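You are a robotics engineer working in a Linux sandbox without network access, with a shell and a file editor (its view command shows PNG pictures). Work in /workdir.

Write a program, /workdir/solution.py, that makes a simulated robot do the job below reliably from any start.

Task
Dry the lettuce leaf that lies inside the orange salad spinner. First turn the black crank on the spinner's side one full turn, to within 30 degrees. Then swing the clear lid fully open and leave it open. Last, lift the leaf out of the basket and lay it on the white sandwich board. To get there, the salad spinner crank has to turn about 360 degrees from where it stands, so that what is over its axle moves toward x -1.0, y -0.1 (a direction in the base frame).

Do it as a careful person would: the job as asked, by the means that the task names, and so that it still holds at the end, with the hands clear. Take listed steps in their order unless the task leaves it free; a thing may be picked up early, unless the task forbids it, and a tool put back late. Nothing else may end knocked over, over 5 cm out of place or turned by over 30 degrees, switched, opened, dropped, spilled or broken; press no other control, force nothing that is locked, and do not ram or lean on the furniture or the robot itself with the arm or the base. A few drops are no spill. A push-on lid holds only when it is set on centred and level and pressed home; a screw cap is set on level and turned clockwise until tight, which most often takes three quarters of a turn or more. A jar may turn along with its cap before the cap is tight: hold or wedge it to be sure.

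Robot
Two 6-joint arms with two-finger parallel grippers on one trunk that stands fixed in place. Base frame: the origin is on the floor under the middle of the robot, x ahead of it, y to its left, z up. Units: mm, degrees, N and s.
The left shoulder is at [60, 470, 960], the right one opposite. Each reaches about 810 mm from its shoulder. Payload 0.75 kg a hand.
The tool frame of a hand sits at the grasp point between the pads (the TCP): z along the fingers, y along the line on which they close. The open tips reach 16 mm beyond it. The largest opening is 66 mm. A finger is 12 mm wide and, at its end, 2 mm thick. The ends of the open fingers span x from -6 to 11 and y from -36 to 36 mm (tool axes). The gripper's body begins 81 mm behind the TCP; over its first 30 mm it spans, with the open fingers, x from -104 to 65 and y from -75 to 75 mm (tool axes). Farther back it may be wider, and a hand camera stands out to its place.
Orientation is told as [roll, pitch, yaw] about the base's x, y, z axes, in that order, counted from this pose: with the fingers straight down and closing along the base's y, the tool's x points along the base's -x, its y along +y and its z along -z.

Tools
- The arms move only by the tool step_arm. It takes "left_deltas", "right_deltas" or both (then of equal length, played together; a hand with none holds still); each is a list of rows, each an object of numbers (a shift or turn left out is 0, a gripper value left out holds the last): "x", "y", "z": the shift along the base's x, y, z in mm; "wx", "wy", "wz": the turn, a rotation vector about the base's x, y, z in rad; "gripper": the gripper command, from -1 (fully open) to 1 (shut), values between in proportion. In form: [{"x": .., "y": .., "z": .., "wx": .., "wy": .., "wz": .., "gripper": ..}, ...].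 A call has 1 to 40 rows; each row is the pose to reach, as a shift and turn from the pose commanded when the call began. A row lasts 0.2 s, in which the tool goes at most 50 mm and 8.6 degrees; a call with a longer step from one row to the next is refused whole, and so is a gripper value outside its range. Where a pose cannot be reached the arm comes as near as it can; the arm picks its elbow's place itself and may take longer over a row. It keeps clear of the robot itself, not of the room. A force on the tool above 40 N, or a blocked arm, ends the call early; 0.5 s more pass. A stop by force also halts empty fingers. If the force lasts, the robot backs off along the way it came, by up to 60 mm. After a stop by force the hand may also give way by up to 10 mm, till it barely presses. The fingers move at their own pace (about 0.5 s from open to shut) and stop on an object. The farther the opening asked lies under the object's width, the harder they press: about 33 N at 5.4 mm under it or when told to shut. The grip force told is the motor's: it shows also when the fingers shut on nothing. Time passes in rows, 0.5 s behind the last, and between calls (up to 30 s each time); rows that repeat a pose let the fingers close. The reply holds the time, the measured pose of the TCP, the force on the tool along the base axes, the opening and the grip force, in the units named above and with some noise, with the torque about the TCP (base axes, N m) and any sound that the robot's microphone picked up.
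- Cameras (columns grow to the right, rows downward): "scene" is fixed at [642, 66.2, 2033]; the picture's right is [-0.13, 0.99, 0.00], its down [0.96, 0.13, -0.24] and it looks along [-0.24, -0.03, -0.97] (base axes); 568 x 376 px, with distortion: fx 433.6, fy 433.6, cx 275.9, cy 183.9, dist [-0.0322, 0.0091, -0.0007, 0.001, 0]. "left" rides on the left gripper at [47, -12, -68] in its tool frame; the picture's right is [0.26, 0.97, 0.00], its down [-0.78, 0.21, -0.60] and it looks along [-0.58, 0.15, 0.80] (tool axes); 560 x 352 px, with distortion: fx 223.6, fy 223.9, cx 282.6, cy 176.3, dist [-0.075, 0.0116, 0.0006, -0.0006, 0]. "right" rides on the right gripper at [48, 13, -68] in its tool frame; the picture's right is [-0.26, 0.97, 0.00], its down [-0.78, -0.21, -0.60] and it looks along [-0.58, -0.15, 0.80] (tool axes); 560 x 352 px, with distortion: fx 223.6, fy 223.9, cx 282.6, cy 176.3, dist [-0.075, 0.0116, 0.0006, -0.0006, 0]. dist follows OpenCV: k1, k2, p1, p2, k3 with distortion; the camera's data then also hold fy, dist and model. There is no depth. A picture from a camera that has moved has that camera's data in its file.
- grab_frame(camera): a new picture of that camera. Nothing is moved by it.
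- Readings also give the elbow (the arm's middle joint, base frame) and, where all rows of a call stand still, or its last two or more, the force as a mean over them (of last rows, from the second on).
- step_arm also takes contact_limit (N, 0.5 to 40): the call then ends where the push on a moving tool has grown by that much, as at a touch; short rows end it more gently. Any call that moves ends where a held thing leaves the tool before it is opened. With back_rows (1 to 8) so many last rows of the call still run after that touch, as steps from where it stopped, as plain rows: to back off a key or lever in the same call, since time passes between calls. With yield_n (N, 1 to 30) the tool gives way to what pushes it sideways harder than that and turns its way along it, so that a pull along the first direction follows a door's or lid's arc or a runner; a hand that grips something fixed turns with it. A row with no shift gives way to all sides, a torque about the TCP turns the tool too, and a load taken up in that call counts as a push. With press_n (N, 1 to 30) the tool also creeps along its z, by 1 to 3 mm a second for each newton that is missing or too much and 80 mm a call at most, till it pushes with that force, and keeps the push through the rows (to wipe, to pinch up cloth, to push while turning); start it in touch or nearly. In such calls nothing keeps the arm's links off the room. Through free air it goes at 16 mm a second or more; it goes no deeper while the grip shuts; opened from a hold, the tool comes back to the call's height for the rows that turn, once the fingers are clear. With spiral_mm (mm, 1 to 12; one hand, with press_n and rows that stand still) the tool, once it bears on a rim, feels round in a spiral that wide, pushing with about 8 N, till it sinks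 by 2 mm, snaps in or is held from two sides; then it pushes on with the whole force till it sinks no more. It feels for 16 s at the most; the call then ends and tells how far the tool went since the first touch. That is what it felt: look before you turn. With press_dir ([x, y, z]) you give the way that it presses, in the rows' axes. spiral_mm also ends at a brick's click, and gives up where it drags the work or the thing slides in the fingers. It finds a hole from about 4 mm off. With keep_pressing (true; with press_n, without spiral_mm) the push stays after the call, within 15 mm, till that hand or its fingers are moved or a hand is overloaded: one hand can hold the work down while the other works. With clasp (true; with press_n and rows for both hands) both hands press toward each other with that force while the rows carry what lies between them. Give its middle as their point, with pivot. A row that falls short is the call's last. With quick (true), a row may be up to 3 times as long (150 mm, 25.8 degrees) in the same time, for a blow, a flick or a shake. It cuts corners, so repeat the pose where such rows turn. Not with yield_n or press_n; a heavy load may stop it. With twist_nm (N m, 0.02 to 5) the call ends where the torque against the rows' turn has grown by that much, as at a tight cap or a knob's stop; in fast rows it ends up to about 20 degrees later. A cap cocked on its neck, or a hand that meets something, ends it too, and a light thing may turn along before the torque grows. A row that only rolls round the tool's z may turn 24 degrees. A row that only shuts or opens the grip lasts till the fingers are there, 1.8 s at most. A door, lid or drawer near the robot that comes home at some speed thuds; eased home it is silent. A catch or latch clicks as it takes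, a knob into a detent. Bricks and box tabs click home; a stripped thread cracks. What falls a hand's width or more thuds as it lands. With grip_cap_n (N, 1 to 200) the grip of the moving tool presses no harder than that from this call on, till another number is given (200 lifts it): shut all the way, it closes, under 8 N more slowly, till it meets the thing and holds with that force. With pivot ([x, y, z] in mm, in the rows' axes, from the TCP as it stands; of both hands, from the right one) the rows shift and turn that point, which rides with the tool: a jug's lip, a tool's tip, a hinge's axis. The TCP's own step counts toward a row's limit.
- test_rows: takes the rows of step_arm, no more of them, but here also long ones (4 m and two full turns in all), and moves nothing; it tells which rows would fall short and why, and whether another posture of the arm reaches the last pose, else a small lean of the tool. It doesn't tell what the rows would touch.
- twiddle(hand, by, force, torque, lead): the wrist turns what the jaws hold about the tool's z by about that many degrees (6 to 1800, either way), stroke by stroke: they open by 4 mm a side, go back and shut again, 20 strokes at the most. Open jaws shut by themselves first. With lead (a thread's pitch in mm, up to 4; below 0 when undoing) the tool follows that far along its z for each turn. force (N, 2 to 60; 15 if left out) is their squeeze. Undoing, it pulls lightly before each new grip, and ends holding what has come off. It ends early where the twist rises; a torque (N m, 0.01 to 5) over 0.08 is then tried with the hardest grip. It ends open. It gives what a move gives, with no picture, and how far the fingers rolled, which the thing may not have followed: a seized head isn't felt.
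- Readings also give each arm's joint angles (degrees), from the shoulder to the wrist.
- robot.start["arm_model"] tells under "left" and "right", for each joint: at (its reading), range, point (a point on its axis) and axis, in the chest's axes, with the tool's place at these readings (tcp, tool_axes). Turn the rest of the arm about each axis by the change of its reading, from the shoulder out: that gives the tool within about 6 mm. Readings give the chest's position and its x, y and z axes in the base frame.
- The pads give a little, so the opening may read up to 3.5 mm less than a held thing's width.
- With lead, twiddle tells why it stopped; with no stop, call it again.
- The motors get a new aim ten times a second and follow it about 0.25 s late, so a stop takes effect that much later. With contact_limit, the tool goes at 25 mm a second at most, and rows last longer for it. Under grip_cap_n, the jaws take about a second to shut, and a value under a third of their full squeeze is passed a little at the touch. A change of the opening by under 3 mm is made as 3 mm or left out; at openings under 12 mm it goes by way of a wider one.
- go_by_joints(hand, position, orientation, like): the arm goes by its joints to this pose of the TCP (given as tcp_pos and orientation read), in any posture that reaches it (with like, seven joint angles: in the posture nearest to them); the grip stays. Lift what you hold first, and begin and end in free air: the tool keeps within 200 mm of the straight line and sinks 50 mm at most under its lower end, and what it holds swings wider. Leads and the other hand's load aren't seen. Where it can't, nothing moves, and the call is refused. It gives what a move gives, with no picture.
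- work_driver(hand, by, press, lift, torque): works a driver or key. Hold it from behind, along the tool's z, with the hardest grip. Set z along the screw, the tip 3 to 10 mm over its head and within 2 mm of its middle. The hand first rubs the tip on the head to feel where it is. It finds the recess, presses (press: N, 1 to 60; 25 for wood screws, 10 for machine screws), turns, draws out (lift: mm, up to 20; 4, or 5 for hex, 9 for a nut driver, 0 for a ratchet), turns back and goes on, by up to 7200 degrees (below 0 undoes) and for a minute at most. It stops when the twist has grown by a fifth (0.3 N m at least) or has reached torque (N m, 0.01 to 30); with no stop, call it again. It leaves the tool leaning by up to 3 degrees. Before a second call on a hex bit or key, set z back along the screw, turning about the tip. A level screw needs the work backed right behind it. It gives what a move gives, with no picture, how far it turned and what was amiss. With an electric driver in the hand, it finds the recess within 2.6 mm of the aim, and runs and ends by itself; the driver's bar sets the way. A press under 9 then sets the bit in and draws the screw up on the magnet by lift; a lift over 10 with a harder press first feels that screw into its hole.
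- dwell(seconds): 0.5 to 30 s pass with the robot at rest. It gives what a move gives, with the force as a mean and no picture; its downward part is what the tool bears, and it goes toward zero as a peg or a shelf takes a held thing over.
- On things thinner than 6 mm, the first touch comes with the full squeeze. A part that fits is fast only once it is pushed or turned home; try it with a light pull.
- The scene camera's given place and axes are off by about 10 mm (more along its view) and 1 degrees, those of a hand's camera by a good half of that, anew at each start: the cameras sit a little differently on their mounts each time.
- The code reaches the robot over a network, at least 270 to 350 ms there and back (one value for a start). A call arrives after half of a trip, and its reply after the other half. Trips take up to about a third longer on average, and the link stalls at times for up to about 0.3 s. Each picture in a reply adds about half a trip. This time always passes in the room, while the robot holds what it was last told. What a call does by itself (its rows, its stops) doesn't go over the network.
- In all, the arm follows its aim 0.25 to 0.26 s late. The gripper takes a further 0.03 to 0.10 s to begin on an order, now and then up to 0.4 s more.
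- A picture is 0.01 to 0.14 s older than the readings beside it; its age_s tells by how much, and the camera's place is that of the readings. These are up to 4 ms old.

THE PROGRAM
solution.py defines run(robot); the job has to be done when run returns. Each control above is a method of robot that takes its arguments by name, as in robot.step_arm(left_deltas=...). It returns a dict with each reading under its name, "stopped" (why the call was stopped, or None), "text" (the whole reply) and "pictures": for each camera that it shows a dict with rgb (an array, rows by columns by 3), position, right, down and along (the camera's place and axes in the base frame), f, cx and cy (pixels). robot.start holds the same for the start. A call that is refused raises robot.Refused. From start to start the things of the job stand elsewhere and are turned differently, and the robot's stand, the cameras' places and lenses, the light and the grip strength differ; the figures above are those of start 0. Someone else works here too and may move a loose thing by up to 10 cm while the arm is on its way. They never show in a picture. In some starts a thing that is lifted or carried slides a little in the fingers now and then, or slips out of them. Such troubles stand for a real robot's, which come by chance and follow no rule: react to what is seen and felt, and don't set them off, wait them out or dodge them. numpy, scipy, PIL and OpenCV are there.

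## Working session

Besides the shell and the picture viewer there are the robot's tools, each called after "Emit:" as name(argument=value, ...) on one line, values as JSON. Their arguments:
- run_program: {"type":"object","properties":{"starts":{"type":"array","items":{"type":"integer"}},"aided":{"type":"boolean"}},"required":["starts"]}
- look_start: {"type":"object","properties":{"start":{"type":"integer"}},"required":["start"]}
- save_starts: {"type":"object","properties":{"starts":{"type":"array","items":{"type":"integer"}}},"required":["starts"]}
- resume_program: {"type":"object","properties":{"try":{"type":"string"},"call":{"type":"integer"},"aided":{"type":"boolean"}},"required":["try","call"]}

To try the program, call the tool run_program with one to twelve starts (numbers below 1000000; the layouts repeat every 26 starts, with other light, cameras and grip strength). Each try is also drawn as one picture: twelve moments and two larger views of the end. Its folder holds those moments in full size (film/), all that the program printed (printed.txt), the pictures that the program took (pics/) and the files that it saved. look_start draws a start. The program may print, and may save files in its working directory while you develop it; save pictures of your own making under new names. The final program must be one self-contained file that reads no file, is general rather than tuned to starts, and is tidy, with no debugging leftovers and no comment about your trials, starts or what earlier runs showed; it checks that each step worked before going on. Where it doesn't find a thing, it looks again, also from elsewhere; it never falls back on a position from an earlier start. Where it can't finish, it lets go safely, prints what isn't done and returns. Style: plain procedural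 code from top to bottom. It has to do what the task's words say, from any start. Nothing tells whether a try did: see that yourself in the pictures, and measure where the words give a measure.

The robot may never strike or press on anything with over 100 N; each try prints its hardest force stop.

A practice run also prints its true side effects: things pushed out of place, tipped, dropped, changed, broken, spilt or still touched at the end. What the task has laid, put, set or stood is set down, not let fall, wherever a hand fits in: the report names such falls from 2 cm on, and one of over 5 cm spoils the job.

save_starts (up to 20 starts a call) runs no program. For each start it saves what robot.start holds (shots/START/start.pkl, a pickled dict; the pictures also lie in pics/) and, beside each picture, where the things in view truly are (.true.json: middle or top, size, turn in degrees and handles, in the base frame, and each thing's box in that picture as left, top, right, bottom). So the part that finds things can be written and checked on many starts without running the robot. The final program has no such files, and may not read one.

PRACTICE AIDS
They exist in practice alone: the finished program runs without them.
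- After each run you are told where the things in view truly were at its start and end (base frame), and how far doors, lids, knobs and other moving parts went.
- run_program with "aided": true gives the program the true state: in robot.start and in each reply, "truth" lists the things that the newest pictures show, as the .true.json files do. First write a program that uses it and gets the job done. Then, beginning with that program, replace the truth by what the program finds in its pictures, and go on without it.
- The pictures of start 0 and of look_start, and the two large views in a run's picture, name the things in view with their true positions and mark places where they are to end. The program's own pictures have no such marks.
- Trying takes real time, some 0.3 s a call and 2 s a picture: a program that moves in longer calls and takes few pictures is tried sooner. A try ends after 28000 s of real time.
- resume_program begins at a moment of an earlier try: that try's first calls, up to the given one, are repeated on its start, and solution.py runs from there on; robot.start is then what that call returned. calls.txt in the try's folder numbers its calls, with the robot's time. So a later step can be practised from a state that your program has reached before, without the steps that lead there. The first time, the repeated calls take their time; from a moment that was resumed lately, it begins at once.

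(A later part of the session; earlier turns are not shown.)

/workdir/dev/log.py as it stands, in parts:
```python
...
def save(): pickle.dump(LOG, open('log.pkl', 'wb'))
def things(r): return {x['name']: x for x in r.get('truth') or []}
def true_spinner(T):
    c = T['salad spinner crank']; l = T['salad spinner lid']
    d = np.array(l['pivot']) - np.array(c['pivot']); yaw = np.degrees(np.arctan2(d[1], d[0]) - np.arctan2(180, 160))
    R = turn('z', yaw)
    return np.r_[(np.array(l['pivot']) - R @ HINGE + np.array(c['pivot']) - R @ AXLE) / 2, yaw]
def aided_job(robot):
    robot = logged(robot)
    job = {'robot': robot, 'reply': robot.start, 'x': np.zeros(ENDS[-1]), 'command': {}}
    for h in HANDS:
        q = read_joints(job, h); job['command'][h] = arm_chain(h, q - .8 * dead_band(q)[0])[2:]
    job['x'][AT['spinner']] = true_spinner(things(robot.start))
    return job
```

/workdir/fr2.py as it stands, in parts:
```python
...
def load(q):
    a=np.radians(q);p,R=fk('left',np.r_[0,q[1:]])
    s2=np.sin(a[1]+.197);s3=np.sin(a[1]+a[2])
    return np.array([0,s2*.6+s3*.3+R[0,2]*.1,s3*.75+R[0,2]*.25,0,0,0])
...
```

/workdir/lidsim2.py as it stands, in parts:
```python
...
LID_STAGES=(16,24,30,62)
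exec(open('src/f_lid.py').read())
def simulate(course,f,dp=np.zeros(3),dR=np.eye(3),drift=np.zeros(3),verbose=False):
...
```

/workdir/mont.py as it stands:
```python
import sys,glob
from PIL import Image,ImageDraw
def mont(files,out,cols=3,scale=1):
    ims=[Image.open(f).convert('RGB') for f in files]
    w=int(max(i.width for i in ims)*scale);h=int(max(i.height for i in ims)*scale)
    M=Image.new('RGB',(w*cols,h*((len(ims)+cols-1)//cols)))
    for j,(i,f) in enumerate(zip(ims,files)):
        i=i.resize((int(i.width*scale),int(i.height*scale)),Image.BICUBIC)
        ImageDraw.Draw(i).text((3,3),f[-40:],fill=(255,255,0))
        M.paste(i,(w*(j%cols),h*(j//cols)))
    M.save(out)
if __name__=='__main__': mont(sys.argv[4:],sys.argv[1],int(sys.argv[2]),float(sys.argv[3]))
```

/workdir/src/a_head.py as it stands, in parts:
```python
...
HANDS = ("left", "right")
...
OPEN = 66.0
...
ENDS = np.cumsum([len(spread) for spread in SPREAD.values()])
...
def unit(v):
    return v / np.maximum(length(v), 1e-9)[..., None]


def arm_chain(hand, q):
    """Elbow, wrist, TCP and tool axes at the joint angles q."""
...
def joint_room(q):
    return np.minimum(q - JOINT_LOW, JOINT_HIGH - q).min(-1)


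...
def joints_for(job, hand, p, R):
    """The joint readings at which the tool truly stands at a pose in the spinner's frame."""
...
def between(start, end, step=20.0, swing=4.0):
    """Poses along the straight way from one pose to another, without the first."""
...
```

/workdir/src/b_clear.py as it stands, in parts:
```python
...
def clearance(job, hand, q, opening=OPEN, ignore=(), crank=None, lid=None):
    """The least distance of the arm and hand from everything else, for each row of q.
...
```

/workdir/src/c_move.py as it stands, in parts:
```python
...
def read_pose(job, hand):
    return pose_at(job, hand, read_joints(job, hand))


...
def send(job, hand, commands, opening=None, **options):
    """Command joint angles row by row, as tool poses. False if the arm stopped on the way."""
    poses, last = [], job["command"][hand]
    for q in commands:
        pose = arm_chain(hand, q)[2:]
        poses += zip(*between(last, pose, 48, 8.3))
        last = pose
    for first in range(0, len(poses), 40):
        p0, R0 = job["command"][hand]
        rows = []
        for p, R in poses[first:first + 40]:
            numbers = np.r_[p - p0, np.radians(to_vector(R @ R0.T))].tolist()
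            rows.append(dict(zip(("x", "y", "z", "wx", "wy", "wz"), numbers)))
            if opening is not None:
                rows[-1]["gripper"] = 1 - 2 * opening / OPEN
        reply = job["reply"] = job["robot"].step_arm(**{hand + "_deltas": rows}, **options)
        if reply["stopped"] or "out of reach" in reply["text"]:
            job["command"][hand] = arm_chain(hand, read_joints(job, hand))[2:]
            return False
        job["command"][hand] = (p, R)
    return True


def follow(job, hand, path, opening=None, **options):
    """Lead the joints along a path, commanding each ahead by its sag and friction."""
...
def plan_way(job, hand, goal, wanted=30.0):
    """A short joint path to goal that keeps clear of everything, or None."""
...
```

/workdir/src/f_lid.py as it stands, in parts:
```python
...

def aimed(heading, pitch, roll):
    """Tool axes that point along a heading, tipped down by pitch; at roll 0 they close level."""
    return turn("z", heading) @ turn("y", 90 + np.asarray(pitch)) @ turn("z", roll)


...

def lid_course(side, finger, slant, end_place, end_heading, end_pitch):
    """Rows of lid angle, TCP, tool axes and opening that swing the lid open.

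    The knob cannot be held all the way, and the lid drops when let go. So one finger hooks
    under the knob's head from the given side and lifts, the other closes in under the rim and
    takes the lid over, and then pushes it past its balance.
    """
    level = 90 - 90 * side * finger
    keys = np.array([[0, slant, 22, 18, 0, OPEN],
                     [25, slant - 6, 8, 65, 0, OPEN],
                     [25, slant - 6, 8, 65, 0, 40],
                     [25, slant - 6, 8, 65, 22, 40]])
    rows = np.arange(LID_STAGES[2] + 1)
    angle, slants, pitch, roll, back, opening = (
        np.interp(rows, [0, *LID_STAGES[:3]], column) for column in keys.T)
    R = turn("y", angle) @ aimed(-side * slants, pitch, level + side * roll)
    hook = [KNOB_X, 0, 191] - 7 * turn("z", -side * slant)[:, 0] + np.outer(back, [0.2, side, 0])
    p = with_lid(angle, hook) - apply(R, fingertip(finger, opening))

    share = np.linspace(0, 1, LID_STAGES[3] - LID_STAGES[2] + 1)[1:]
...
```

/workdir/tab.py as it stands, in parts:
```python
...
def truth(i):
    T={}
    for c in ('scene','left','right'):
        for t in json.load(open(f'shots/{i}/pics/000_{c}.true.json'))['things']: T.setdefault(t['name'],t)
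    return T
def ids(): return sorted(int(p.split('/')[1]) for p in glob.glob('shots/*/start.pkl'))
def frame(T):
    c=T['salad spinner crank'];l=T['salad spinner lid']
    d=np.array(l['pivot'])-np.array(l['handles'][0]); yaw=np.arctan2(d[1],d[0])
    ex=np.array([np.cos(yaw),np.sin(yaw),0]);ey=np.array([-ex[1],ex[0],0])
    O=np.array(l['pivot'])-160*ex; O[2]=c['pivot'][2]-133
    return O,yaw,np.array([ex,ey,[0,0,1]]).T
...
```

```bash
cd /workdir && cat > stands.py <<'EOF'
import tab,pickle,numpy as np
L={}
for i in tab.ids():
    T=tab.truth(i);O,yaw,R=tab.frame(T);b=T['board']
    L[i]=dict(sp=np.r_[O,np.degrees(yaw)],board=R.T@(np.array(b['top'])-O),byaw=(b['yaw']-np.degrees(yaw)+90)%180-90)
pickle.dump(L,open('stands.pkl','wb'))
np.set_printoptions(precision=0,suppress=True)
for i in L: print(i,L[i]['sp'],L[i]['board'][:2],round(L[i]['byaw']),end='\n' if i%2 else '   |   ')
EOF
python3 stands.py; cat > lidreach.py <<'EOF'
exec(open('lidsim2.py').read().split("if __name__=='__main__':\n    print(sim")[0])
import pickle,itertools,time
L=pickle.load(open('stands.pkl','rb'))
t0=time.time()
pars=list(itertools.product((1,-1),(1,-1),(42,50,58),(20,45,70),(-50,-25,0,25,50),(-5,10,25)))
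C=[lid_course(*p) for p in pars];P=np.array([c[1] for c in C]);RR=np.array([c[2] for c in C]);print(time.time()-t0)
for i in L:
    job={'x':np.zeros(ENDS[-1])};job['x'][:4]=L[i]['sp'];out=[]
    for h in HANDS:
        q=joints_for(job,h,P,RR);room=np.minimum(joint_room(q),q[...,2]-50).min(1)
        step=abs(np.diff(q,axis=1)).max((1,2))
        room[step>12]=-99
        for side in (1,-1):
            m=np.where(np.array(pars)[:,0]==side,room,-999);k=m.argmax()
            out.append('%s %3.0f %s'%(h[0],m[k],pars[k]) if m[k]>0 else '')
    print(i,L[i]['sp'].round(),' | '.join(out))
EOF
python3 lidreach.py
```

```text
0 [470. 101. 746.   6.] [  20. -334.] 1   |   1 [513. 292. 749.  -4.] [  -8. -329.] 0
2 [483. 149. 744.  -3.] [   1. -321.] 0   |   3 [524. 222. 746.   2.] [  -6. -339.] -2
4 [493. 319. 753.  -4.] [  72. -322.] 0   |   5 [ 425. -612.  758.   -5.] [ 106. -327.] -1
6 [ 439. -576.  759.   -3.] [   5. -327.] -1   |   7 [529. 261. 752.  -3.] [  21. -344.] 0
8 [478. 209. 745.   6.] [  22. -337.] 0   |   9 [548. 322. 757.  -7.] [ -20. -325.] 0
10 [ 476. -146.  751.   -1.] [ -20. -325.] 0   |   11 [482. 218. 743.  -0.] [ -20. -325.] 0
12 [477. 146. 742.   1.] [ -20. -325.] 0   |   13 [ 471. -108.  740.   -5.] [ -20. -324.] 0
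14 [477. 114. 747.   7.] [ -21. -324.] -1   |   15 [488. 232. 749.  -0.] [ -19. -325.] 0
16 [456. 360. 744.   4.] [ -20. -325.] 0   |   17 [497. 193. 742.  -7.] [ -20. -325.] 0
18 [526. 247. 750.   4.] [ -20. -325.] 0   |   19 [467. 181. 751.   6.] [ -20. -325.] 0
20 [466. 179. 751.   6.] [ -20. -325.] -1   |   21 [487. 157. 744.   1.] [ -18. -325.] 0
22 [450. 203. 747.   5.] [ -21. -325.] 0   |   23 [526. 208. 744.   3.] [ -20. -325.] 0
24 [ 453. -582.  759.   -2.] [ -20. -325.] 0   |   25 [ 497. -313.  760.   -1.] [ -21. -325.] 0
26 [449. 300. 748.   6.] [  21. -334.] 1   |   27 [ 453. -606.  759.   -4.] [  -8. -329.] 0
28 [490. 299. 744.  -3.] [   1. -321.] 0   |   29 [524. 222. 748.   2.] [  -6. -339.] -2
30 [486. 219. 748.  -4.] [  70. -322.] 0   |   31 [ 507. -268.  758.   -5.] [ 107. -327.] -1
32 [528. 270. 749.  -3.] [   5. -326.] -1   |   33 [529. 261. 749.  -3.] [  21. -344.] 0
34 [256. 883. 759.  51.] [  22. -337.] 0   |   35 [548. 322. 754.  -7.] [ -20. -325.] 0
36 [482. 254. 741.  -1.] [ -20. -325.] 0   |   37 [482. 218. 749.  -0.] [ -20. -325.] 0
38 [477. 146. 742.   1.] [ -20. -325.] 0   |   39 [505. 291. 755.  -5.] [ -20. -325.] 0
40 [477. 114. 740.   7.] [ -21. -324.] -1   |   41 [488. 232. 749.  -0.] [ -19. -325.] 0
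42 [456. 360. 741.   4.] [ -20. -325.] 0   |   43 [497. 193. 742.  -7.] [ -20. -325.] 0
44 [526. 247. 753.   4.] [ -20. -325.] 0   |   45 [467. 181. 749.   6.] [ -20. -325.] 0
46 [466. 179. 750.   6.] [ -20. -325.] -1   |   47 [487. 157. 748.   1.] [ -18. -325.] 0
48 [450. 203. 750.   5.] [ -21. -325.] 0   |   49 [467. 355. 756.   3.] [ -19. -325.] 0
50 [529. 266. 748.  -2.] [ -19. -325.] 0   |   51 [ 497. -313.  759.   -1.] [ -21. -325.] 0
52 [470. 101. 746.   6.] [  20. -334.] 1   |   53 [506. 192. 744.  -4.] [  -8. -329.] 0
54 [483. 149. 742.  -3.] [   1. -321.] 0   |   55 [524. 222. 752.   2.] [  -6. -339.] -2
56 [486. 219. 749.  -4.] [  70. -322.] 0   |   57 [500. 184. 742.  -6.] [ 107. -327.] 0
58 [528. 270. 753.  -3.] [   5. -326.] -1   |   59 [477. 213. 743.  -3.] [  19. -344.] 0
60 [478. 209. 743.   6.] [  22. -337.] 0   |   61 [548. 322. 757.  -7.] [ -20. -325.] 0
62 [ 476. -146.  755.   -1.] [ -20. -325.] 0   |   63 [482. 218. 757.  -0.] [ -20. -325.] 0
64 [477. 146. 744.   1.] [ -20. -325.] 0   |   65 [ 471. -108.  747.   -5.] [ -20. -324.] 0
66 [436. 723. 759.  51.] [ -20. -325.] 0   |   67 [488. 232. 741.  -0.] [ -19. -325.] 0
68 [456. 360. 745.   4.] [ -20. -325.] 0   |   69 [ 461. -105.  758.   -7.] [ -20. -325.] 0
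70 [526. 247. 757.   4.] [ -20. -325.] 0   |   71 [467. 181. 753.   6.] [ -20. -325.] 0
72 [466. 179. 742.   6.] [ -20. -325.] -1   |   73 [487. 157. 751.   1.] [ -18. -325.] 0
74 [450. 203. 743.   5.] [ -21. -325.] 0   |   75 [520. 308. 746.   3.] [ -20. -325.] 0
76 [529. 266. 749.  -2.] [ -19. -325.] 0   |   77 [ 499. -213.  756.   -1.] [ -21. -325.] 0
78 [470. 101. 745.   6.] [  20. -334.] 1   |   79 [513. 292. 753.  -4.] [  -8. -329.] 0
80 [483. 149. 744.  -3.] [   1. -321.] 0   |   81 [475. 171. 742.   2.] [  -4. -339.] -2
82 [486. 219. 751.  -4.] [  70. -322.] 0   |   83 [500. 184. 742.  -6.] [ 107. -327.] 0
84 [528. 270. 752.  -3.] [   5. -326.] -1   |   85 [529. 261. 754.  -3.] [  21. -344.] 0
86 [438. 104. 750.   6.] [  21. -337.] 0   |   87 [480. 179. 741.  -7.] [ -20. -325.] 0
88 [ 476. -146.  751.   -1.] [ -20. -325.] 0   |   89 [482. 218. 749.  -0.] [ -20. -325.] 0
90 [477. 146. 750.   1.] [ -20. -325.] 0   |   91 [ 508. -261.  751.   -5.] [ -20. -325.] 0
92 [466. 213. 754.   6.] [ -19. -325.] 0   |   93 [488. 232. 757.  -0.] [ -19. -325.] 0
94 [456. 360. 741.   4.] [ -20. -325.] 0   |   95 [ 461. -105.  747.   -7.] [ -20. -325.] 0
96 [526. 247. 755.   4.] [ -20. -325.] 0   |   97 [467. 181. 745.   6.] [ -20. -325.] 0
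98 [466. 179. 750.   6.] [ -20. -325.] -1   |   0.1072843074798584
0 [470. 101. 746.   6.] l   5 (1, 1, 42, 20, 0, -5) |  |  | 
1 [513. 292. 749.  -4.] l  18 (1, -1, 58, 45, 25, -5) | l  15 (-1, 1, 42, 70, 0, -5) |  | 
2 [483. 149. 744.  -3.] l  13 (1, -1, 58, 70, 25, 25) | l   5 (-1, 1, 42, 70, -25, -5) |  | 
3 [524. 222. 746.   2.] l  16 (1, -1, 58, 70, 25, -5) | l   3 (-1, 1, 42, 70, -25, -5) |  | 
4 [493. 319. 753.  -4.] l  15 (1, -1, 58, 20, 25, -5) | l  23 (-1, 1, 58, 70, 0, -5) |  | 
5 [ 425. -612.  758.   -5.]  |  | r   3 (1, 1, 58, 20, -25, 10) | r  25 (-1, 1, 50, 70, 0, -5)
6 [ 439. -576.  759.   -3.]  |  | r   6 (1, 1, 58, 20, -25, 10) | r  25 (-1, 1, 50, 70, 0, -5)
7 [529. 261. 752.  -3.] l  21 (1, -1, 58, 70, 25, -5) | l   1 (-1, -1, 42, 20, 0, -5) |  | 
8 [478. 209. 745.   6.] l   8 (1, -1, 58, 20, 50, -5) | l  12 (-1, 1, 42, 70, -25, -5) |  | 
9 [548. 322. 757.  -7.] l  12 (1, -1, 42, 70, 25, -5) | l  12 (-1, 1, 42, 70, 0, -5) |  | 
10 [ 476. -146.  751.   -1.]  |  | r   6 (1, -1, 42, 70, -25, -5) | r   5 (-1, 1, 58, 20, 25, 10)
11 [482. 218. 743.  -0.] l  13 (1, -1, 58, 20, 50, -5) | l   9 (-1, 1, 42, 70, -25, -5) |  | 
12 [477. 146. 742.   1.] l   6 (1, -1, 58, 20, 50, -5) | l   7 (-1, 1, 42, 70, -25, -5) |  | 
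13 [ 471. -108.  740.   -5.]  |  |  | r   2 (-1, -1, 42, 20, 0, -5)
14 [477. 114. 747.   7.] l   4 (1, 1, 42, 20, 0, -5) |  |  | 
15 [488. 232. 749.  -0.] l  13 (1, -1, 58, 45, 50, -5) | l   8 (-1, 1, 42, 20, 0, -5) |  | 
16 [456. 360. 744.   4.] l   3 (1, 1, 58, 20, -25, 10) | l  28 (-1, 1, 42, 70, 0, -5) |  | 
17 [497. 193. 742.  -7.] l  19 (1, -1, 58, 70, 25, -5) | l   4 (-1, 1, 42, 70, -25, -5) |  | 
18 [526. 247. 750.   4.] l  17 (1, -1, 58, 70, 25, -5) | l   4 (-1, 1, 42, 70, -25, -5) |  | 
19 [467. 181. 751.   6.]  | l  13 (-1, 1, 42, 70, -25, -5) |  | 
20 [466. 179. 751.   6.]  | l  13 (-1, 1, 42, 70, -25, -5) |  | 
21 [487. 157. 744.   1.] l   8 (1, -1, 58, 20, 50, -5) | l   6 (-1, 1, 42, 70, -25, -5) |  | 
22 [450. 203. 747.   5.] l   2 (1, -1, 58, 20, 25, 25) | l  15 (-1, 1, 42, 70, -25, -5) |  | 
23 [526. 208. 744.   3.] l  15 (1, -1, 58, 70, 50, -5) | l   4 (-1, 1, 42, 70, -25, -5) |  | 
24 [ 453. -582.  759.   -2.]  |  | r   8 (1, 1, 58, 20, -25, 10) | r  27 (-1, 1, 50, 70, 0, -5)
25 [ 497. -313.  760.   -1.]  |  | r  19 (1, -1, 42, 70, 0, -5) | r  12 (-1, 1, 58, 20, 25, 10)
26 [449. 300. 748.   6.] l   1 (1, -1, 58, 20, 0, 25) | l  25 (-1, 1, 42, 45, 0, -5) |  | 
27 [ 453. -606.  759.   -4.]  |  | r   8 (1, 1, 58, 20, -25, 10) | r  27 (-1, 1, 50, 70, 0, -5)
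28 [490. 299. 744.  -3.] l  12 (1, -1, 58, 20, 25, -5) | l  23 (-1, 1, 42, 70, 0, -5) |  | 
29 [524. 222. 748.   2.] l  16 (1, -1, 58, 70, 25, -5) | l   3 (-1, 1, 42, 70, -25, -5) |  | 
30 [486. 219. 748.  -4.] l  15 (1, -1, 58, 70, 25, -5) | l   7 (-1, 1, 50, 20, 0, -5) |  | 
31 [ 507. -268.  758.   -5.]  |  | r   6 (1, -1, 50, 70, -25, -5) | r  14 (-1, 1, 58, 45, 50, -5)
32 [528. 270. 749.  -3.] l  20 (1, -1, 58, 70, 25, -5) | l   4 (-1, -1, 42, 20, 0, -5) |  | 
33 [529. 261. 749.  -3.] l  21 (1, -1, 58, 70, 25, -5) | l   2 (-1, -1, 42, 20, 0, -5) |  | 
34 [256. 883. 759.  51.] l  16 (1, -1, 58, 70, 0, -5) | l  15 (-1, 1, 58, 20, 25, -5) |  | 
35 [548. 322. 754.  -7.] l  13 (1, -1, 42, 70, 25, -5) | l  13 (-1, 1, 42, 70, 0, -5) |  | 
36 [482. 254. 741.  -1.] l  11 (1, -1, 58, 20, 50, -5) | l  17 (-1, 1, 50, 20, 0, -5) |  | 
37 [482. 218. 749.  -0.] l  13 (1, -1, 58, 45, 50, -5) | l   8 (-1, 1, 42, 70, -25, -5) |  | 
38 [477. 146. 742.   1.] l   6 (1, -1, 58, 20, 50, -5) | l   7 (-1, 1, 42, 70, -25, -5) |  | 
39 [505. 291. 755.  -5.] l  17 (1, -1, 58, 45, 25, -5) | l  17 (-1, 1, 42, 70, 0, -5) |  | 
40 [477. 114. 740.   7.] l   4 (1, 1, 42, 20, 0, -5) |  |  | 
41 [488. 232. 749.  -0.] l  13 (1, -1, 58, 45, 50, -5) | l   8 (-1, 1, 42, 20, 0, -5) |  | 
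42 [456. 360. 741.   4.] l   3 (1, -1, 58, 20, -25, 25) | l  28 (-1, 1, 42, 70, 0, -5) |  | 
43 [497. 193. 742.  -7.] l  19 (1, -1, 58, 70, 25, -5) | l   4 (-1, 1, 42, 70, -25, -5) |  | 
44 [526. 247. 753.   4.] l  17 (1, -1, 58, 70, 25, -5) | l   3 (-1, 1, 42, 70, -25, -5) |  | 
45 [467. 181. 749.   6.]  | l  13 (-1, 1, 42, 70, -25, -5) |  | 
46 [466. 179. 750.   6.]  | l  13 (-1, 1, 42, 70, -25, -5) |  | 
47 [487. 157. 748.   1.] l   8 (1, -1, 58, 20, 50, -5) | l   6 (-1, 1, 42, 70, -25, -5) |  | 
48 [450. 203. 750.   5.] l   2 (1, -1, 58, 20, 25, 25) | l  15 (-1, 1, 42, 70, -25, -5) |  | 
49 [467. 355. 756.   3.] l   6 (1, 1, 58, 20, -25, 10) | l  29 (-1, 1, 42, 70, 0, -5) |  | 
50 [529. 266. 748.  -2.] l  20 (1, -1, 58, 70, 25, -5) | l   3 (-1, -1, 42, 20, 0, -5) |  | 
51 [ 497. -313.  759.   -1.]  |  | r  19 (1, -1, 42, 70, 0, -5) | r  12 (-1, 1, 58, 20, 25, 10)
52 [470. 101. 746.   6.] l   5 (1, 1, 42, 20, 0, -5) |  |  | 
53 [506. 192. 744.  -4.] l  18 (1, -1, 58, 70, 25, -5) | l   3 (-1, 1, 42, 70, -25, -5) |  | 
54 [483. 149. 742.  -3.] l  13 (1, -1, 58, 70, 25, 25) | l   6 (-1, 1, 42, 70, -25, -5) |  | 
55 [524. 222. 752.   2.] l  16 (1, -1, 58, 70, 25, -5) | l   2 (-1, 1, 42, 70, -25, -5) |  | 
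56 [486. 219. 749.  -4.] l  15 (1, -1, 58, 70, 25, -5) | l   7 (-1, 1, 42, 20, 0, -5) |  | 
57 [500. 184. 742.  -6.] l  18 (1, -1, 58, 70, 25, -5) | l   3 (-1, 1, 42, 70, -25, -5) |  | 
58 [528. 270. 753.  -3.] l  20 (1, -1, 58, 70, 25, -5) | l   3 (-1, -1, 42, 20, 0, -5) |  | 
59 [477. 213. 743.  -3.] l  13 (1, -1, 58, 45, 50, -5) | l   9 (-1, 1, 50, 20, 0, -5) |  | 
60 [478. 209. 743.   6.] l   8 (1, -1, 58, 20, 50, -5) | l  12 (-1, 1, 42, 70, -25, -5) |  | 
61 [548. 322. 757.  -7.] l  12 (1, -1, 42, 70, 25, -5) | l  12 (-1, 1, 42, 70, 0, -5) |  | 
62 [ 476. -146.  755.   -1.]  |  | r   5 (1, -1, 42, 70, -25, -5) | r   5 (-1, 1, 58, 20, 25, 10)
63 [482. 218. 757.  -0.] l  14 (1, -1, 58, 45, 50, -5) | l   7 (-1, 1, 42, 70, -25, -5) |  | 
64 [477. 146. 744.   1.] l   6 (1, -1, 58, 20, 50, -5) | l   6 (-1, 1, 42, 70, -25, -5) |  | 
65 [ 471. -108.  747.   -5.]  |  |  | r   3 (-1, -1, 42, 20, 0, -5)
66 [436. 723. 759.  51.] l  12 (1, -1, 58, 20, 25, -5) | l  25 (-1, 1, 50, 70, 0, -5) |  | 
67 [488. 232. 741.  -0.] l  13 (1, -1, 58, 45, 50, -5) | l  10 (-1, 1, 50, 20, 0, -5) |  | 
68 [456. 360. 745.   4.] l   3 (1, 1, 58, 20, -25, 10) | l  28 (-1, 1, 42, 70, 0, -5) |  | 
69 [ 461. -105.  758.   -7.]  |  |  | r   8 (-1, -1, 42, 20, 0, -5)
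70 [526. 247. 757.   4.] l  16 (1, -1, 58, 70, 25, -5) | l   3 (-1, 1, 42, 70, -25, -5) |  | 
71 [467. 181. 753.   6.]  | l  13 (-1, 1, 42, 70, -25, -5) |  | 
72 [466. 179. 742.   6.]  | l  14 (-1, 1, 42, 70, -25, -5) |  | 
73 [487. 157. 751.   1.] l   8 (1, -1, 58, 20, 50, -5) | l   5 (-1, 1, 42, 70, -25, -5) |  | 
74 [450. 203. 743.   5.] l   1 (1, -1, 58, 20, 0, 25) | l  15 (-1, 1, 42, 70, -25, -5) |  | 
75 [520. 308. 746.   3.] l  15 (1, -1, 58, 45, 25, -5) | l  12 (-1, 1, 50, 20, 0, -5) |  | 
76 [529. 266. 749.  -2.] l  20 (1, -1, 58, 70, 25, -5) | l   3 (-1, -1, 42, 20, 0, -5) |  | 
77 [ 499. -213.  756.   -1.]  |  | r   5 (1, -1, 50, 70, -25, -5) | r  17 (-1, 1, 58, 70, 25, 25)
78 [470. 101. 745.   6.] l   5 (1, 1, 42, 20, 0, -5) |  |  | 
79 [513. 292. 753.  -4.] l  18 (1, -1, 58, 45, 25, -5) | l  14 (-1, 1, 42, 70, 0, -5) |  | 
80 [483. 149. 744.  -3.] l  13 (1, -1, 58, 70, 25, 25) | l   5 (-1, 1, 42, 70, -25, -5) |  | 
81 [475. 171. 742.   2.] l   9 (1, -1, 58, 20, 50, -5) | l  10 (-1, 1, 42, 70, -25, -5) |  | 
82 [486. 219. 751.  -4.] l  15 (1, -1, 58, 70, 25, -5) | l   7 (-1, 1, 50, 20, 0, -5) |  | 
83 [500. 184. 742.  -6.] l  18 (1, -1, 58, 70, 25, -5) | l   3 (-1, 1, 42, 70, -25, -5) |  | 
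84 [528. 270. 752.  -3.] l  20 (1, -1, 58, 70, 25, -5) | l   4 (-1, -1, 42, 20, 0, -5) |  | 
85 [529. 261. 754.  -3.] l  21 (1, -1, 58, 70, 25, -5) | l   1 (-1, -1, 42, 20, 0, -5) |  | 
86 [438. 104. 750.   6.] l  10 (1, 1, 42, 20, 0, -5) |  |  | 
87 [480. 179. 741.  -7.] l  17 (1, -1, 58, 70, 25, -5) | l   5 (-1, 1, 42, 70, -25, -5) |  | 
88 [ 476. -146.  751.   -1.]  |  | r   6 (1, -1, 42, 70, -25, -5) | r   5 (-1, 1, 58, 20, 25, 10)
89 [482. 218. 749.  -0.] l  13 (1, -1, 58, 45, 50, -5) | l   8 (-1, 1, 42, 70, -25, -5) |  | 
90 [477. 146. 750.   1.] l   5 (1, -1, 58, 20, 25, 10) | l   5 (-1, 1, 42, 70, -25, -5) |  | 
91 [ 508. -261.  751.   -5.]  |  | r   7 (1, -1, 58, 70, -25, -5) | r  14 (-1, 1, 58, 45, 50, -5)
92 [466. 213. 754.   6.] l   5 (1, -1, 58, 20, 50, -5) | l  13 (-1, 1, 42, 70, -25, -5) |  | 
93 [488. 232. 757.  -0.] l  14 (1, -1, 58, 70, 25, -5) | l   7 (-1, 1, 50, 20, 0, -5) |  | 
94 [456. 360. 741.   4.] l   3 (1, -1, 58, 20, -25, 25) | l  28 (-1, 1, 42, 70, 0, -5) |  | 
95 [ 461. -105.  747.   -7.]  |  |  | r   8 (-1, -1, 42, 20, 0, -5)
96 [526. 247. 755.   4.] l  17 (1, -1, 58, 70, 25, -5) | l   3 (-1, 1, 42, 70, -25, -5) |  | 
97 [467. 181. 745.   6.]  | l  14 (-1, 1, 42, 70, -25, -5) |  | 
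98 [466. 179. 750.   6.]  | l  13 (-1, 1, 42, 70, -25, -5) |  | 
```

```bash
cd /workdir && python3 - <<'EOF'
s=open('src/f_lid.py').read()
s=s.replace("def aimed(","# The rows of a lid course at which lifting, closing in, unhooking and pushing end.\nLID_STAGES = (16, 24, 30, 62)\n\n\ndef aimed(",1)
s=s.replace("def lid_course(side, finger, slant, end_place, end_heading, end_pitch):","def lid_course(side, finger, slant, late_slant, late_pitch, end_place, end_heading, end_pitch):")
s=s.replace("slant - 6, 8, 65","late_slant, late_pitch, 60").replace(", 0, 40],",", 0, 32 + late_pitch],").replace("22, 40]]","22, 32 + late_pitch]]")
s+='''def plan_lid(job):
    """The hand and course that leave the joints and the hand the most room, or None."""
    random = np.random.default_rng(1)
    count = 2500
    slant = random.uniform(38, 76, count)
    choices = np.c_[random.choice([-1, 1], (count, 2)), slant,
                    np.maximum(slant + random.uniform(-16, 4, count), 30),
                    random.uniform([5, 15, -50, -15], [15, 70, 60, 25], (count, 4))]
    angle, p, R, opening = map(np.array, zip(*(lid_course(*choice) for choice in choices)))
    ranked = []
    for hand in HANDS:
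        q = joints_for(job, hand, p, R)
        room = np.minimum(joint_room(q), q[..., 2] - 50).min(1)
        travel = abs(np.diff(q, axis=1)).max(2)
        merit = (np.minimum(room, 12) - 0.15 * abs(slant - 54) - 0.05 * choices[:, 5]
                 - 0.06 * travel[:, :LID_STAGES[2]].sum(1) - 0.02 * travel.sum(1))
        ranked += [(merit[k], hand, k) for k in np.flatnonzero((room > 0) & (travel.max(1) < 12))]
    for _, hand, k in sorted(ranked, reverse=True)[:150]:
        q = joints_for(job, hand, p[k], R[k])
        if clearance(job, hand, q, ignore=("lid", "knob", "bowl"), lid=angle[k]).min() > 12:
            return hand, choices[k]
    return None


'''
open('src/f_lid.py','w').write(s)
EOF
cat > lidreach.py <<'EOF'
exec(open('lidsim2.py').read().split("if __name__=='__main__':\n    print(sim")[0])
import pickle,itertools,time
L=pickle.load(open('stands.pkl','rb'))
for i in list(range(28))+[31,34,66,69,86]:
    job={'x':np.zeros(ENDS[-1])};job['x'][:4]=L[i]['sp'];t0=time.time()
    r=plan_lid(job)
    if r is None: print(i,None);continue
    h,c=r;C=lid_course(*c);q=joints_for(job,h,C[1],C[2])
    print(i,L[i]['sp'].round(),h,c.round(),'room %.0f'%joint_room(q).min(),q.min(0).round(),q.max(0).round(),'%.1fs'%(time.time()-t0),np.array(simulate(C,c[1])))
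EOF
python3 lidreach.py
```

```text
0 [470. 101. 746.   6.] left [  1.  -1.  75.  64.   8.  29.  58. -13.] room 12 [ -43.   -6.   69. -138.   26.  -29.] [ -13.   27.  135. -100.   43.   -5.] 0.7s [99.4  0.   0.6 62. ]
1 [513. 292. 749.  -4.] left [-1.  1. 57. 52.  5. 34. -1. -5.] room 13 [-58.  13.  63.  60.  27.  20.] [-32.  28. 113. 103.  98.  40.] 0.6s [98.8  0.   0.4 62. ]
2 [483. 149. 744.  -3.] left [ 1. -1. 59. 60.  6. 42. 41.  4.] room 20 [ -37.   -7.   63. -142.   34.  -53.] [-10.  26. 143. -79.  44.  -3.] 0.6s [99.1  0.   0.5 62. ]
3 [524. 222. 746.   2.] left [  1.  -1.  65.  67.  14.  28.  39. -11.] room 22 [ -18.   -3.   66. -117.   36.  -40.] [ -5.  28. 141. -79.  60.  -4.] 0.6s [99.3  0.   0.6 62. ]
4 [493. 319. 753.  -4.] left [-1.  1. 50. 43.  9. 22. 11. -8.] room 25 [-59.   2.  67.  62.  39.  10.] [-31.  24. 126. 104.  88.  35.] 0.6s [99.   0.   0.4 62. ]
5 [ 425. -612.  758.   -5.] right [ -1.   1.  54.  43.   6.  33.  31. -10.] room 26 [-69.  -7.  65.  55.  69.  16.] [-43.  28. 132. 102.  95.  34.] 0.6s [99.1  0.   0.6 62. ]
6 [ 439. -576.  759.   -3.] right [ -1.   1.  54.  43.   6.  33.  31. -10.] room 28 [-63.  -9.  67.  57.  67.  17.] [-38.  26. 135. 103.  93.  34.] 0.6s [99.1  0.   0.6 62. ]
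7 [529. 261. 752.  -3.] left [  1.  -1.  56.  54.   6.  42.  18. -12.] room 13 [  -9.   -7.   77. -146.   27.  -37.] [  0.  24. 144. -84.  57.  15.] 0.6s [99.   0.   0.5 62. ]
8 [478. 209. 745.   6.] left [ -1.   1.  53.  42.   7.  41.  -9. -14.] room 13 [-67.  23.  62.  51.  41.  14.] [-40.  35.  89. 120. 108.  40.] 0.6s [98.8  0.   0.6 62. ]
9 [548. 322. 757.  -7.] left [  1.  -1.  60.  64.   7.  15.  18. -15.] room 12 [  -5.    4.   65. -132.   26.  -32.] [ 14.  28. 135. -75.  81.  25.] 0.6s [99.   0.   0.5 62. ]
10 [ 476. -146.  751.   -1.] right [ -1.   1.  66.  62.   5.  18.  52. -14.] room 22 [13. -9. 66. 97. 37. -4.] [ 36.  28. 142. 136.  42.  26.] 0.6s [99.3  0.   0.6 62. ]
11 [482. 218. 743.  -0.] left [ -1.   1.  53.  42.   7.  41.  -9. -14.] room 20 [-67.  18.  66.  54.  36.   6.] [-39.  32.  99. 127. 101.  38.] 0.6s [98.8  0.   0.6 62. ]
12 [477. 146. 742.   1.] left [  1.  -1.  75.  64.   8.  29.  58. -13.] room 25 [ -30.   -7.   62. -119.   39.  -30.] [ -8.  32. 139. -94.  51. -13.] 0.6s [99.4  0.   0.6 62. ]
13 [ 471. -108.  740.   -5.] right [-1.  1. 71. 68. 12. 32. 56. -0.] room 19 [13. -5. 64. 82. 33.  2.] [ 44.  26. 137. 145.  38.  44.] 0.6s [99.3  0.   0.6 62. ]
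14 [477. 114. 747.   7.] left [  1.  -1.  75.  64.   8.  29.  58. -13.] room 13 [ -41.   -7.   69. -137.   27.  -29.] [-12.  27. 136. -99.  43.  -6.] 0.6s [99.4  0.   0.6 62. ]
15 [488. 232. 749.  -0.] left [ -1.   1.  53.  42.   7.  41.  -9. -14.] room 21 [-66.  16.  67.  55.  35.   4.] [-37.  31. 102. 128.  99.  38.] 0.6s [98.8  0.   0.6 62. ]
16 [456. 360. 744.   4.] left [-1.  1. 50. 43.  9. 22. 11. -8.] room 27 [-61.  -0.  81.  57.  46.   4.] [-29.  16. 129. 108.  94.  30.] 0.6s [99.   0.   0.4 62. ]
17 [497. 193. 742.  -7.] left [ 1. -1. 60. 51. 11. 22. 33. -5.] room 14 [ -20.  -10.   64. -117.   28.  -45.] [-12.  27. 144. -75.  49. -11.] 0.6s [99.1  0.   0.6 62. ]
18 [526. 247. 750.   4.] left [  1.  -1.  65.  67.  14.  28.  39. -11.] room 21 [ -14.   -4.   68. -115.   37.  -40.] [ -2.  27. 143. -79.  61.  -5.] 0.6s [99.3  0.   0.6 62. ]
19 [467. 181. 751.   6.] left [ -1.   1.  41.  36.  12.  21. -22. -12.] room 12 [-72.  14.  65.  53.  26. -22.] [-34.  32.  93. 134. 107.  36.] 0.6s [99.   0.   0.7 62. ]
20 [466. 179. 751.   6.] left [ -1.   1.  55.  39.   7.  37. -18. -11.] room 10 [-70.  21.  63.  49.  31.  10.] [-40.  40.  79. 119. 111.  41.] 0.6s [98.7  0.   0.5 62. ]
21 [487. 157. 744.   1.] left [  1.  -1.  70.  61.   6.  47.  53. -11.] room 23 [ -30.   -7.   68. -124.   37.  -36.] [ -4.  31. 141. -94.  51. -12.] 0.6s [99.3  0.   0.6 62. ]
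22 [450. 203. 747.   5.] left [ -1.   1.  55.  39.   7.  37. -18. -11.] room 13 [-71.  15.  74.  48.  33.   1.] [-39.  35.  89. 126. 108.  37.] 0.6s [98.7  0.   0.5 62. ]
23 [526. 208. 744.   3.] left [  1.  -1.  65.  67.  14.  28.  39. -11.] room 19 [ -22.   -2.   67. -123.   33.  -40.] [ -7.  28. 140. -81.  56.  -1.] 0.6s [99.3  0.   0.6 62. ]
24 [ 453. -582.  759.   -2.] right [-1.  1. 50. 43.  9. 22. 11. -8.] room 27 [-62.  -7.  82.  60.  41.   4.] [-30.  13. 135. 108.  91.  33.] 0.6s [99.   0.   0.4 62. ]
25 [ 497. -313.  760.   -1.] right [  1.  -1.  54.  44.   9.  29.   9. -10.] room 26 [  33.    7.   62. -105.   44.  -38.] [ 59.  29. 115. -58.  95. -18.] 0.7s [99.   0.   0.5 62. ]
26 [449. 300. 748.   6.] left [-1.  1. 52. 41. 13. 18. -2.  8.] room 21 [-66.   5.  71.  51.  36.  17.] [-30.  21. 115.  70. 100.  42.] 0.6s [98.7  0.   0.6 62. ]
27 [ 453. -606.  759.   -4.] right [-1.  1. 50. 43.  9. 22. 11. -8.] room 27 [-64.  -5.  80.  60.  41.   6.] [-32.  15. 133. 107.  92.  33.] 0.6s [99.   0.   0.4 62. ]
31 [ 507. -268.  758.   -5.] right [  1.  -1.  59.  46.   7.  29.  -8. -13.] room 16 [  30.   16.   66. -122.   32.  -37.] [ 60.  31.  94. -52. 105.   1.] 0.6s [98.7  0.   0.6 62. ]
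34 [256. 883. 759.  51.] left [ 1. -1. 53. 38.  5. 16.  6.  4.] room 16 [ 73.  -3.  62. -71.  31. -41.] [104.  21. 126. -63.  85. -21.] 0.7s [98.7  0.   0.6 62. ]
66 [436. 723. 759.  51.] left [-1.  1. 52. 41. 13. 18. -2.  8.] room 13 [-7.  1. 62. 53. 27. 22.] [ 28.  19. 123.  63.  90.  55.] 0.6s [98.7  0.   0.6 62. ]
69 [ 461. -105.  758.   -7.] right [ -1.   1.  74.  66.   6.  65.  42. -11.] room 13 [ 12.  -9.  95. 108.  27.   6.] [ 45.  17. 137. 143.  41.  32.] 0.6s [99.1  0.   0.6 62. ]
86 [438. 104. 750.   6.] left [  1.  -1.  39.  30.   6.  25.   5. -14.] room 19 [-74.  -9.  81.  76.  33.  55.] [-40.  19. 131. 121.  47. 147.] 0.6s [98.8  0.   0.4 62. ]
```

```bash
cd /workdir && cat > dev/e7.py <<'EOF'
def line(job,h,p,R,step=20,opening=None,**o):
    return follow(job,h,joints_for(job,h,*between(read_pose(job,h),(p,R),step)),opening,**o)
def st(job,tag):
    T=things(job['reply']);h=job['h']
    try: print(tag,'lid',T['salad spinner lid']['now'],'sp',true_spinner(T),'F',job['reply'][h+'_force'],job['reply'][h+'_opening'],job['reply'].get('heard'))
    except Exception as e: print(tag,e)
def run(robot):
    job=aided_job(robot);robot=job['robot']
    h,c=plan_lid(job);job['h']=h;print(h,c)
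    ang,p,R,w=lid_course(*c)
    back=-unit(R[0][:,2]*[1,1,0])
    pre=p[0]+35*back+[0,0,10]
    follow(job,h,plan_way(job,h,joints_for(job,h,pre+[0,0,30],R[0])))
    line(job,h,pre,R[0]);robot.grab_frame(camera=h)
    line(job,h,p[0]+18*back,R[0],6);robot.grab_frame(camera=h)
    line(job,h,p[0],R[0],4);robot.grab_frame(camera=h);robot.grab_frame(camera='scene');st(job,'in')
    a=1
    for b in (8,16,24,30,38,50,62):
        follow(job,h,joints_for(job,h,p[a:b+1],R[a:b+1]),w[a:b+1]);a=b+1
        st(job,b);robot.grab_frame(camera=h);robot.grab_frame(camera='scene')
    line(job,h,p[-1]-50*R[-1][:,2],R[-1]);st(job,'back')
    save()
EOF
python3 - <<'EOF'
s=open('src/c_move.py').read()
s=s.replace('''    for q in commands:
        pose = arm_chain(hand, q)[2:]
        poses += zip(*between(last, pose, 48, 8.3))
''','''    for q, width in zip(commands, np.broadcast_to(opening, len(commands))):
        pose = arm_chain(hand, q)[2:]
        poses += [(p, R, width) for p, R in zip(*between(last, pose, 48, 8.3))]
''').replace("for p, R in poses[first","for p, R, width in poses[first").replace('''            if opening is not None:
                rows[-1]["gripper"] = 1 - 2 * opening / OPEN''','''            if width is not None:
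                rows[-1]["gripper"] = float(1 - 2 * width / OPEN)''')
open('src/c_move.py','w').write(s)
EOF
cat src/a_head.py src/b_clear.py src/c_move.py src/f_lid.py dev/log.py dev/e7.py > solution.py
```

```text
(no output)
```

Emit:
run_program(starts=[0,6,15], aided=true)

```text
start 0: the program ran to its end; ended at 38 s after 30 calls; force stops 0; side effects: none; picture: runs/014_start0/film.png
truly, at the start (base frame, mm): salad spinner crank middle [491.0, -107.0, 934.0], turned to -0.0 degrees (shut 0.0, open 360.0); salad spinner lid middle [466.0, 101.0, 926.0], turned to -0.0 degrees (shut 0.0, open 100.0); lettuce leaf middle [475.0, 46.0, 776.0], turned 6.0 degrees; board top [523.0, -229.0, 757.0], turned 7.0 degrees; tomato middle [289.0, 294.0, 771.0], turned 6.0 degrees
truly, at the end (base frame, mm): salad spinner crank middle [491.0, -107.0, 934.0], turned to -0.0 degrees (shut 0.0, open 360.0); salad spinner lid middle [466.0, 101.0, 926.0], turned to -0.0 degrees (shut 0.0, open 100.0); lettuce leaf middle [475.0, 46.0, 776.0], turned 6.0 degrees; board top [523.0, -229.0, 757.0], turned 7.0 degrees
truly, parts that move: salad spinner crank turns from 0 (shut) to 360 (open) degrees: -0 at the start, -0 to -0 on the way, -0 at the end; salad spinner lid turns from 0 (shut) to 100 (open) degrees: -0 at the start, -0 to -0 on the way, -0 at the end; salad spinner basket turns from 0 (shut) to 360 (open) degrees: -0 at the start, -0 to -0 on the way, -0 at the end
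left [  1.   -1.   74.5  63.9   7.9  29.1  57.7 -12.6]
in lid -0.0 sp [469.9 101.  746.    5.8] F [-5.5, 8.1, 4.4] 66.0 None
8 lid -0.0 sp [469.9 101.  746.    5.8] F [0.7, 0.6, -10.1] 66.0 None
16 lid -0.0 sp [469.9 101.  746.    5.8] F [0.7, 0.1, -8.8] 66.0 None
24 lid -0.0 sp [469.9 101.  746.    5.8] F [-9.9, 5.4, 0.4] 40.0 None
30 lid -0.0 sp [469.9 101.  746.    5.8] F [9.3, -9.0, -2.6] 40.0 None
38 lid -0.0 sp [469.9 101.  746.    5.8] F [-10.8, 3.2, -2.4] 64.5 None
50 lid -0.0 sp [469.9 101.  746.    5.8] F [-13.1, 3.3, -2.6] 64.5 None
62 lid -0.0 sp [469.9 101.  746.    5.8] F [-16.8, 2.7, -2.8] 64.5 None
back lid -0.0 sp [469.9 101.  746.    5.8] F [18.5, -4.9, 0.6] 64.5 None

start 6: the program ran to its end; ended at 41 s after 30 calls; force stops 0; side effects: none; picture: runs/014_start6/film.png
truly, at the start (base frame, mm): salad spinner crank middle [429.0, -785.0, 947.0], turned to -0.0 degrees (shut 0.0, open 360.0); salad spinner lid middle [436.0, -576.0, 939.0], turned to -0.0 degrees (shut 0.0, open 100.0); lettuce leaf middle [436.0, -631.0, 789.0], turned -3.0 degrees; board top [429.0, -903.0, 770.0], turned -4.0 degrees; salad spinner basket middle [439.0, -576.0, 815.0], turned to -0.0 degrees (shut 0.0, open 360.0); salad spinner middle [451.0, -589.0, 853.0], turned -93.0 degrees; tomato middle [289.0, -359.0, 784.0], turned -3.0 degrees
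truly, at the end (base frame, mm): salad spinner crank middle [429.0, -785.0, 947.0], turned to 0.0 degrees (shut 0.0, open 360.0); salad spinner lid middle [624.0, -585.0, 1103.0], turned to 100.0 degrees (shut 0.0, open 100.0); lettuce leaf middle [436.0, -631.0, 789.0], turned -3.0 degrees; board top [429.0, -903.0, 770.0], turned -4.0 degrees; salad spinner middle [451.0, -589.0, 853.0], turned -93.0 degrees; salad spinner basket middle [439.0, -576.0, 815.0], turned to 0.0 degrees (shut 0.0, open 360.0)
truly, parts that move: salad spinner crank turns from 0 (shut) to 360 (open) degrees: -0 at the start, -0 to -0 on the way, 0 at the end; salad spinner lid turns from 0 (shut) to 100 (open) degrees: -0 at the start, -0 to 100 on the way, 100 at the end; salad spinner basket turns from 0 (shut) to 360 (open) degrees: -0 at the start, -0 to -0 on the way, 0 at the end
right [ -1.    1.   54.4  42.8   6.1  33.2  30.7 -10.4]
in lid -0.0 sp [ 439.  -576.1  759.    -2.5] F [-2.7, -11.5, 13.4] 65.9 None
8 lid 8.4 sp [ 439.  -576.1  759.    -2.5] F [-5.6, 2.3, -10.2] 65.6 None
16 lid 18.5 sp [ 442.9 -575.9  759.    -3. ] F [-10.8, -0.3, -6.9] 65.3 None
24 lid 19.3 sp [ 440.  -576.1  759.    -2.5] F [-15.6, 4.6, -1.0] 37.5 None
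30 lid 19.6 sp [ 439.  -576.1  759.    -2.5] F [-5.2, 12.6, -4.2] 38.3 None
38 lid 39.3 sp [ 439.  -576.1  759.    -2.5] F [-10.6, 9.7, -5.5] 65.9 None
50 lid 69.3 sp [ 439.  -576.1  759.    -2.5] F [-13.7, 10.3, -5.6] 65.9 None
62 lid 100.0 sp [ 439.  -576.1  759.    -2.5] F [-22.3, 13.2, -6.7] 65.9 None
back lid 100.0 sp [ 439.  -576.1  759.    -2.5] F [17.1, -15.5, 2.3] 65.9 None

start 15: the program ran to its end; ended at 41 s after 30 calls; force stops 0; side effects: none; picture: runs/014_start15/film.png
truly, at the start (base frame, mm): salad spinner crank middle [487.0, 23.0, 937.0], turned to -0.0 degrees (shut 0.0, open 360.0); salad spinner lid middle [485.0, 232.0, 929.0], turned to -0.0 degrees (shut 0.0, open 100.0); lettuce leaf middle [488.0, 177.0, 779.0], turned 0.0 degrees; board top [467.0, -93.0, 760.0], turned 0.0 degrees; tomato middle [329.0, 443.0, 774.0], turned 0.0 degrees
truly, at the end (base frame, mm): salad spinner crank middle [487.0, 23.0, 937.0], turned to 0.0 degrees (shut 0.0, open 360.0); salad spinner lid middle [674.0, 231.0, 1094.0], turned to 100.0 degrees (shut 0.0, open 100.0); lettuce leaf middle [488.0, 177.0, 779.0], turned 0.0 degrees; board top [467.0, -93.0, 760.0], turned 0.0 degrees; salad spinner middle [501.0, 220.0, 843.0], turned -90.0 degrees; salad spinner basket middle [488.0, 232.0, 805.0], turned to 0.0 degrees (shut 0.0, open 360.0)
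truly, parts that move: salad spinner crank turns from 0 (shut) to 360 (open) degrees: -0 at the start, -0 to -0 on the way, 0 at the end; salad spinner lid turns from 0 (shut) to 100 (open) degrees: -0 at the start, -0 to 100 on the way, 100 at the end; salad spinner basket turns from 0 (shut) to 360 (open) degrees: -0 at the start, -0 to -0 on the way, 0 at the end
left [ -1.    1.   52.5  41.9   7.2  41.1  -9.3 -13.9]
in lid -0.0 sp [488.  232.  749.   -0.3] F [-1.3, -18.2, -4.1] 65.4 None
8 lid 11.5 sp [488.  232.  749.   -0.3] F [-6.7, -0.8, -9.8] 65.4 None
16 lid 23.5 sp [488.  232.  749.   -0.3] F [-6.4, -1.2, -7.1] 65.7 None
24 lid 23.3 sp [488.  232.  749.   -0.3] F [-14.0, 11.0, -2.9] 38.4 None
30 lid 22.2 sp [488.  232.  749.   -0.3] F [-7.6, 17.9, -3.8] 38.8 None
38 lid 42.6 sp [488.  232.  749.   -0.3] F [-2.7, 0.1, -8.4] 66.1 None
50 lid 70.9 sp [488.  232.  749.   -0.3] F [-13.7, 14.8, -6.7] 66.1 None
62 lid 100.0 sp [488.  232.  749.   -0.3] F [-22.7, 13.5, -4.2] 66.1 None
back lid 100.0 sp [488.  232.  749.   -0.3] F [18.1, -13.0, 0.9] 66.1 None
```

```bash
cd /workdir && ls runs/014_start0/pics runs/014_start15/pics | grep png | tr '\n' ' '; python3 mont.py m.png 3 1 runs/014_start0/pics/00[357]_left.png runs/014_start15/pics/00[357]_left.png runs/014_start15/pics/01[369]_left.png runs/014_start15/pics/02[258]_left.png
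```

```text
000_left.png 000_right.png 000_scene.png 004_left.png 006_left.png 009_left.png 010_scene.png 012_left.png 013_scene.png 015_left.png 016_scene.png 018_left.png 019_scene.png 021_left.png 022_scene.png 024_left.png 025_scene.png 027_left.png 028_scene.png 030_left.png 031_scene.png 000_left.png 000_right.png 000_scene.png 004_left.png 006_left.png 009_left.png 010_scene.png 012_left.png 013_scene.png 015_left.png 016_scene.png 018_left.png 019_scene.png 021_left.png 022_scene.png 024_left.png 025_scene.png 027_left.png 028_scene.png 030_left.png 031_scene.png Traceback (most recent call last):
  File "/workdir/mont.py", line 12, in <module>
    if __name__=='__main__': mont(sys.argv[4:],sys.argv[1],int(sys.argv[2]),float(sys.argv[3]))
                             ~~~~^^^^^^^^^^^^^^^^^^^^^^^^^^^^^^^^^^^^^^^^^^^^^^^^^^^^^^^^^^^^^^
  File "/workdir/mont.py", line 4, in mont
    ims=[Image.open(f).convert('RGB') for f in files]
         ~~~~~~~~~~^^^
    fp = builtins.open(filename, "rb")
FileNotFoundError: [Errno 2] No such file or directory: 'runs/014_start0/pics/00[357]_left.png'
```

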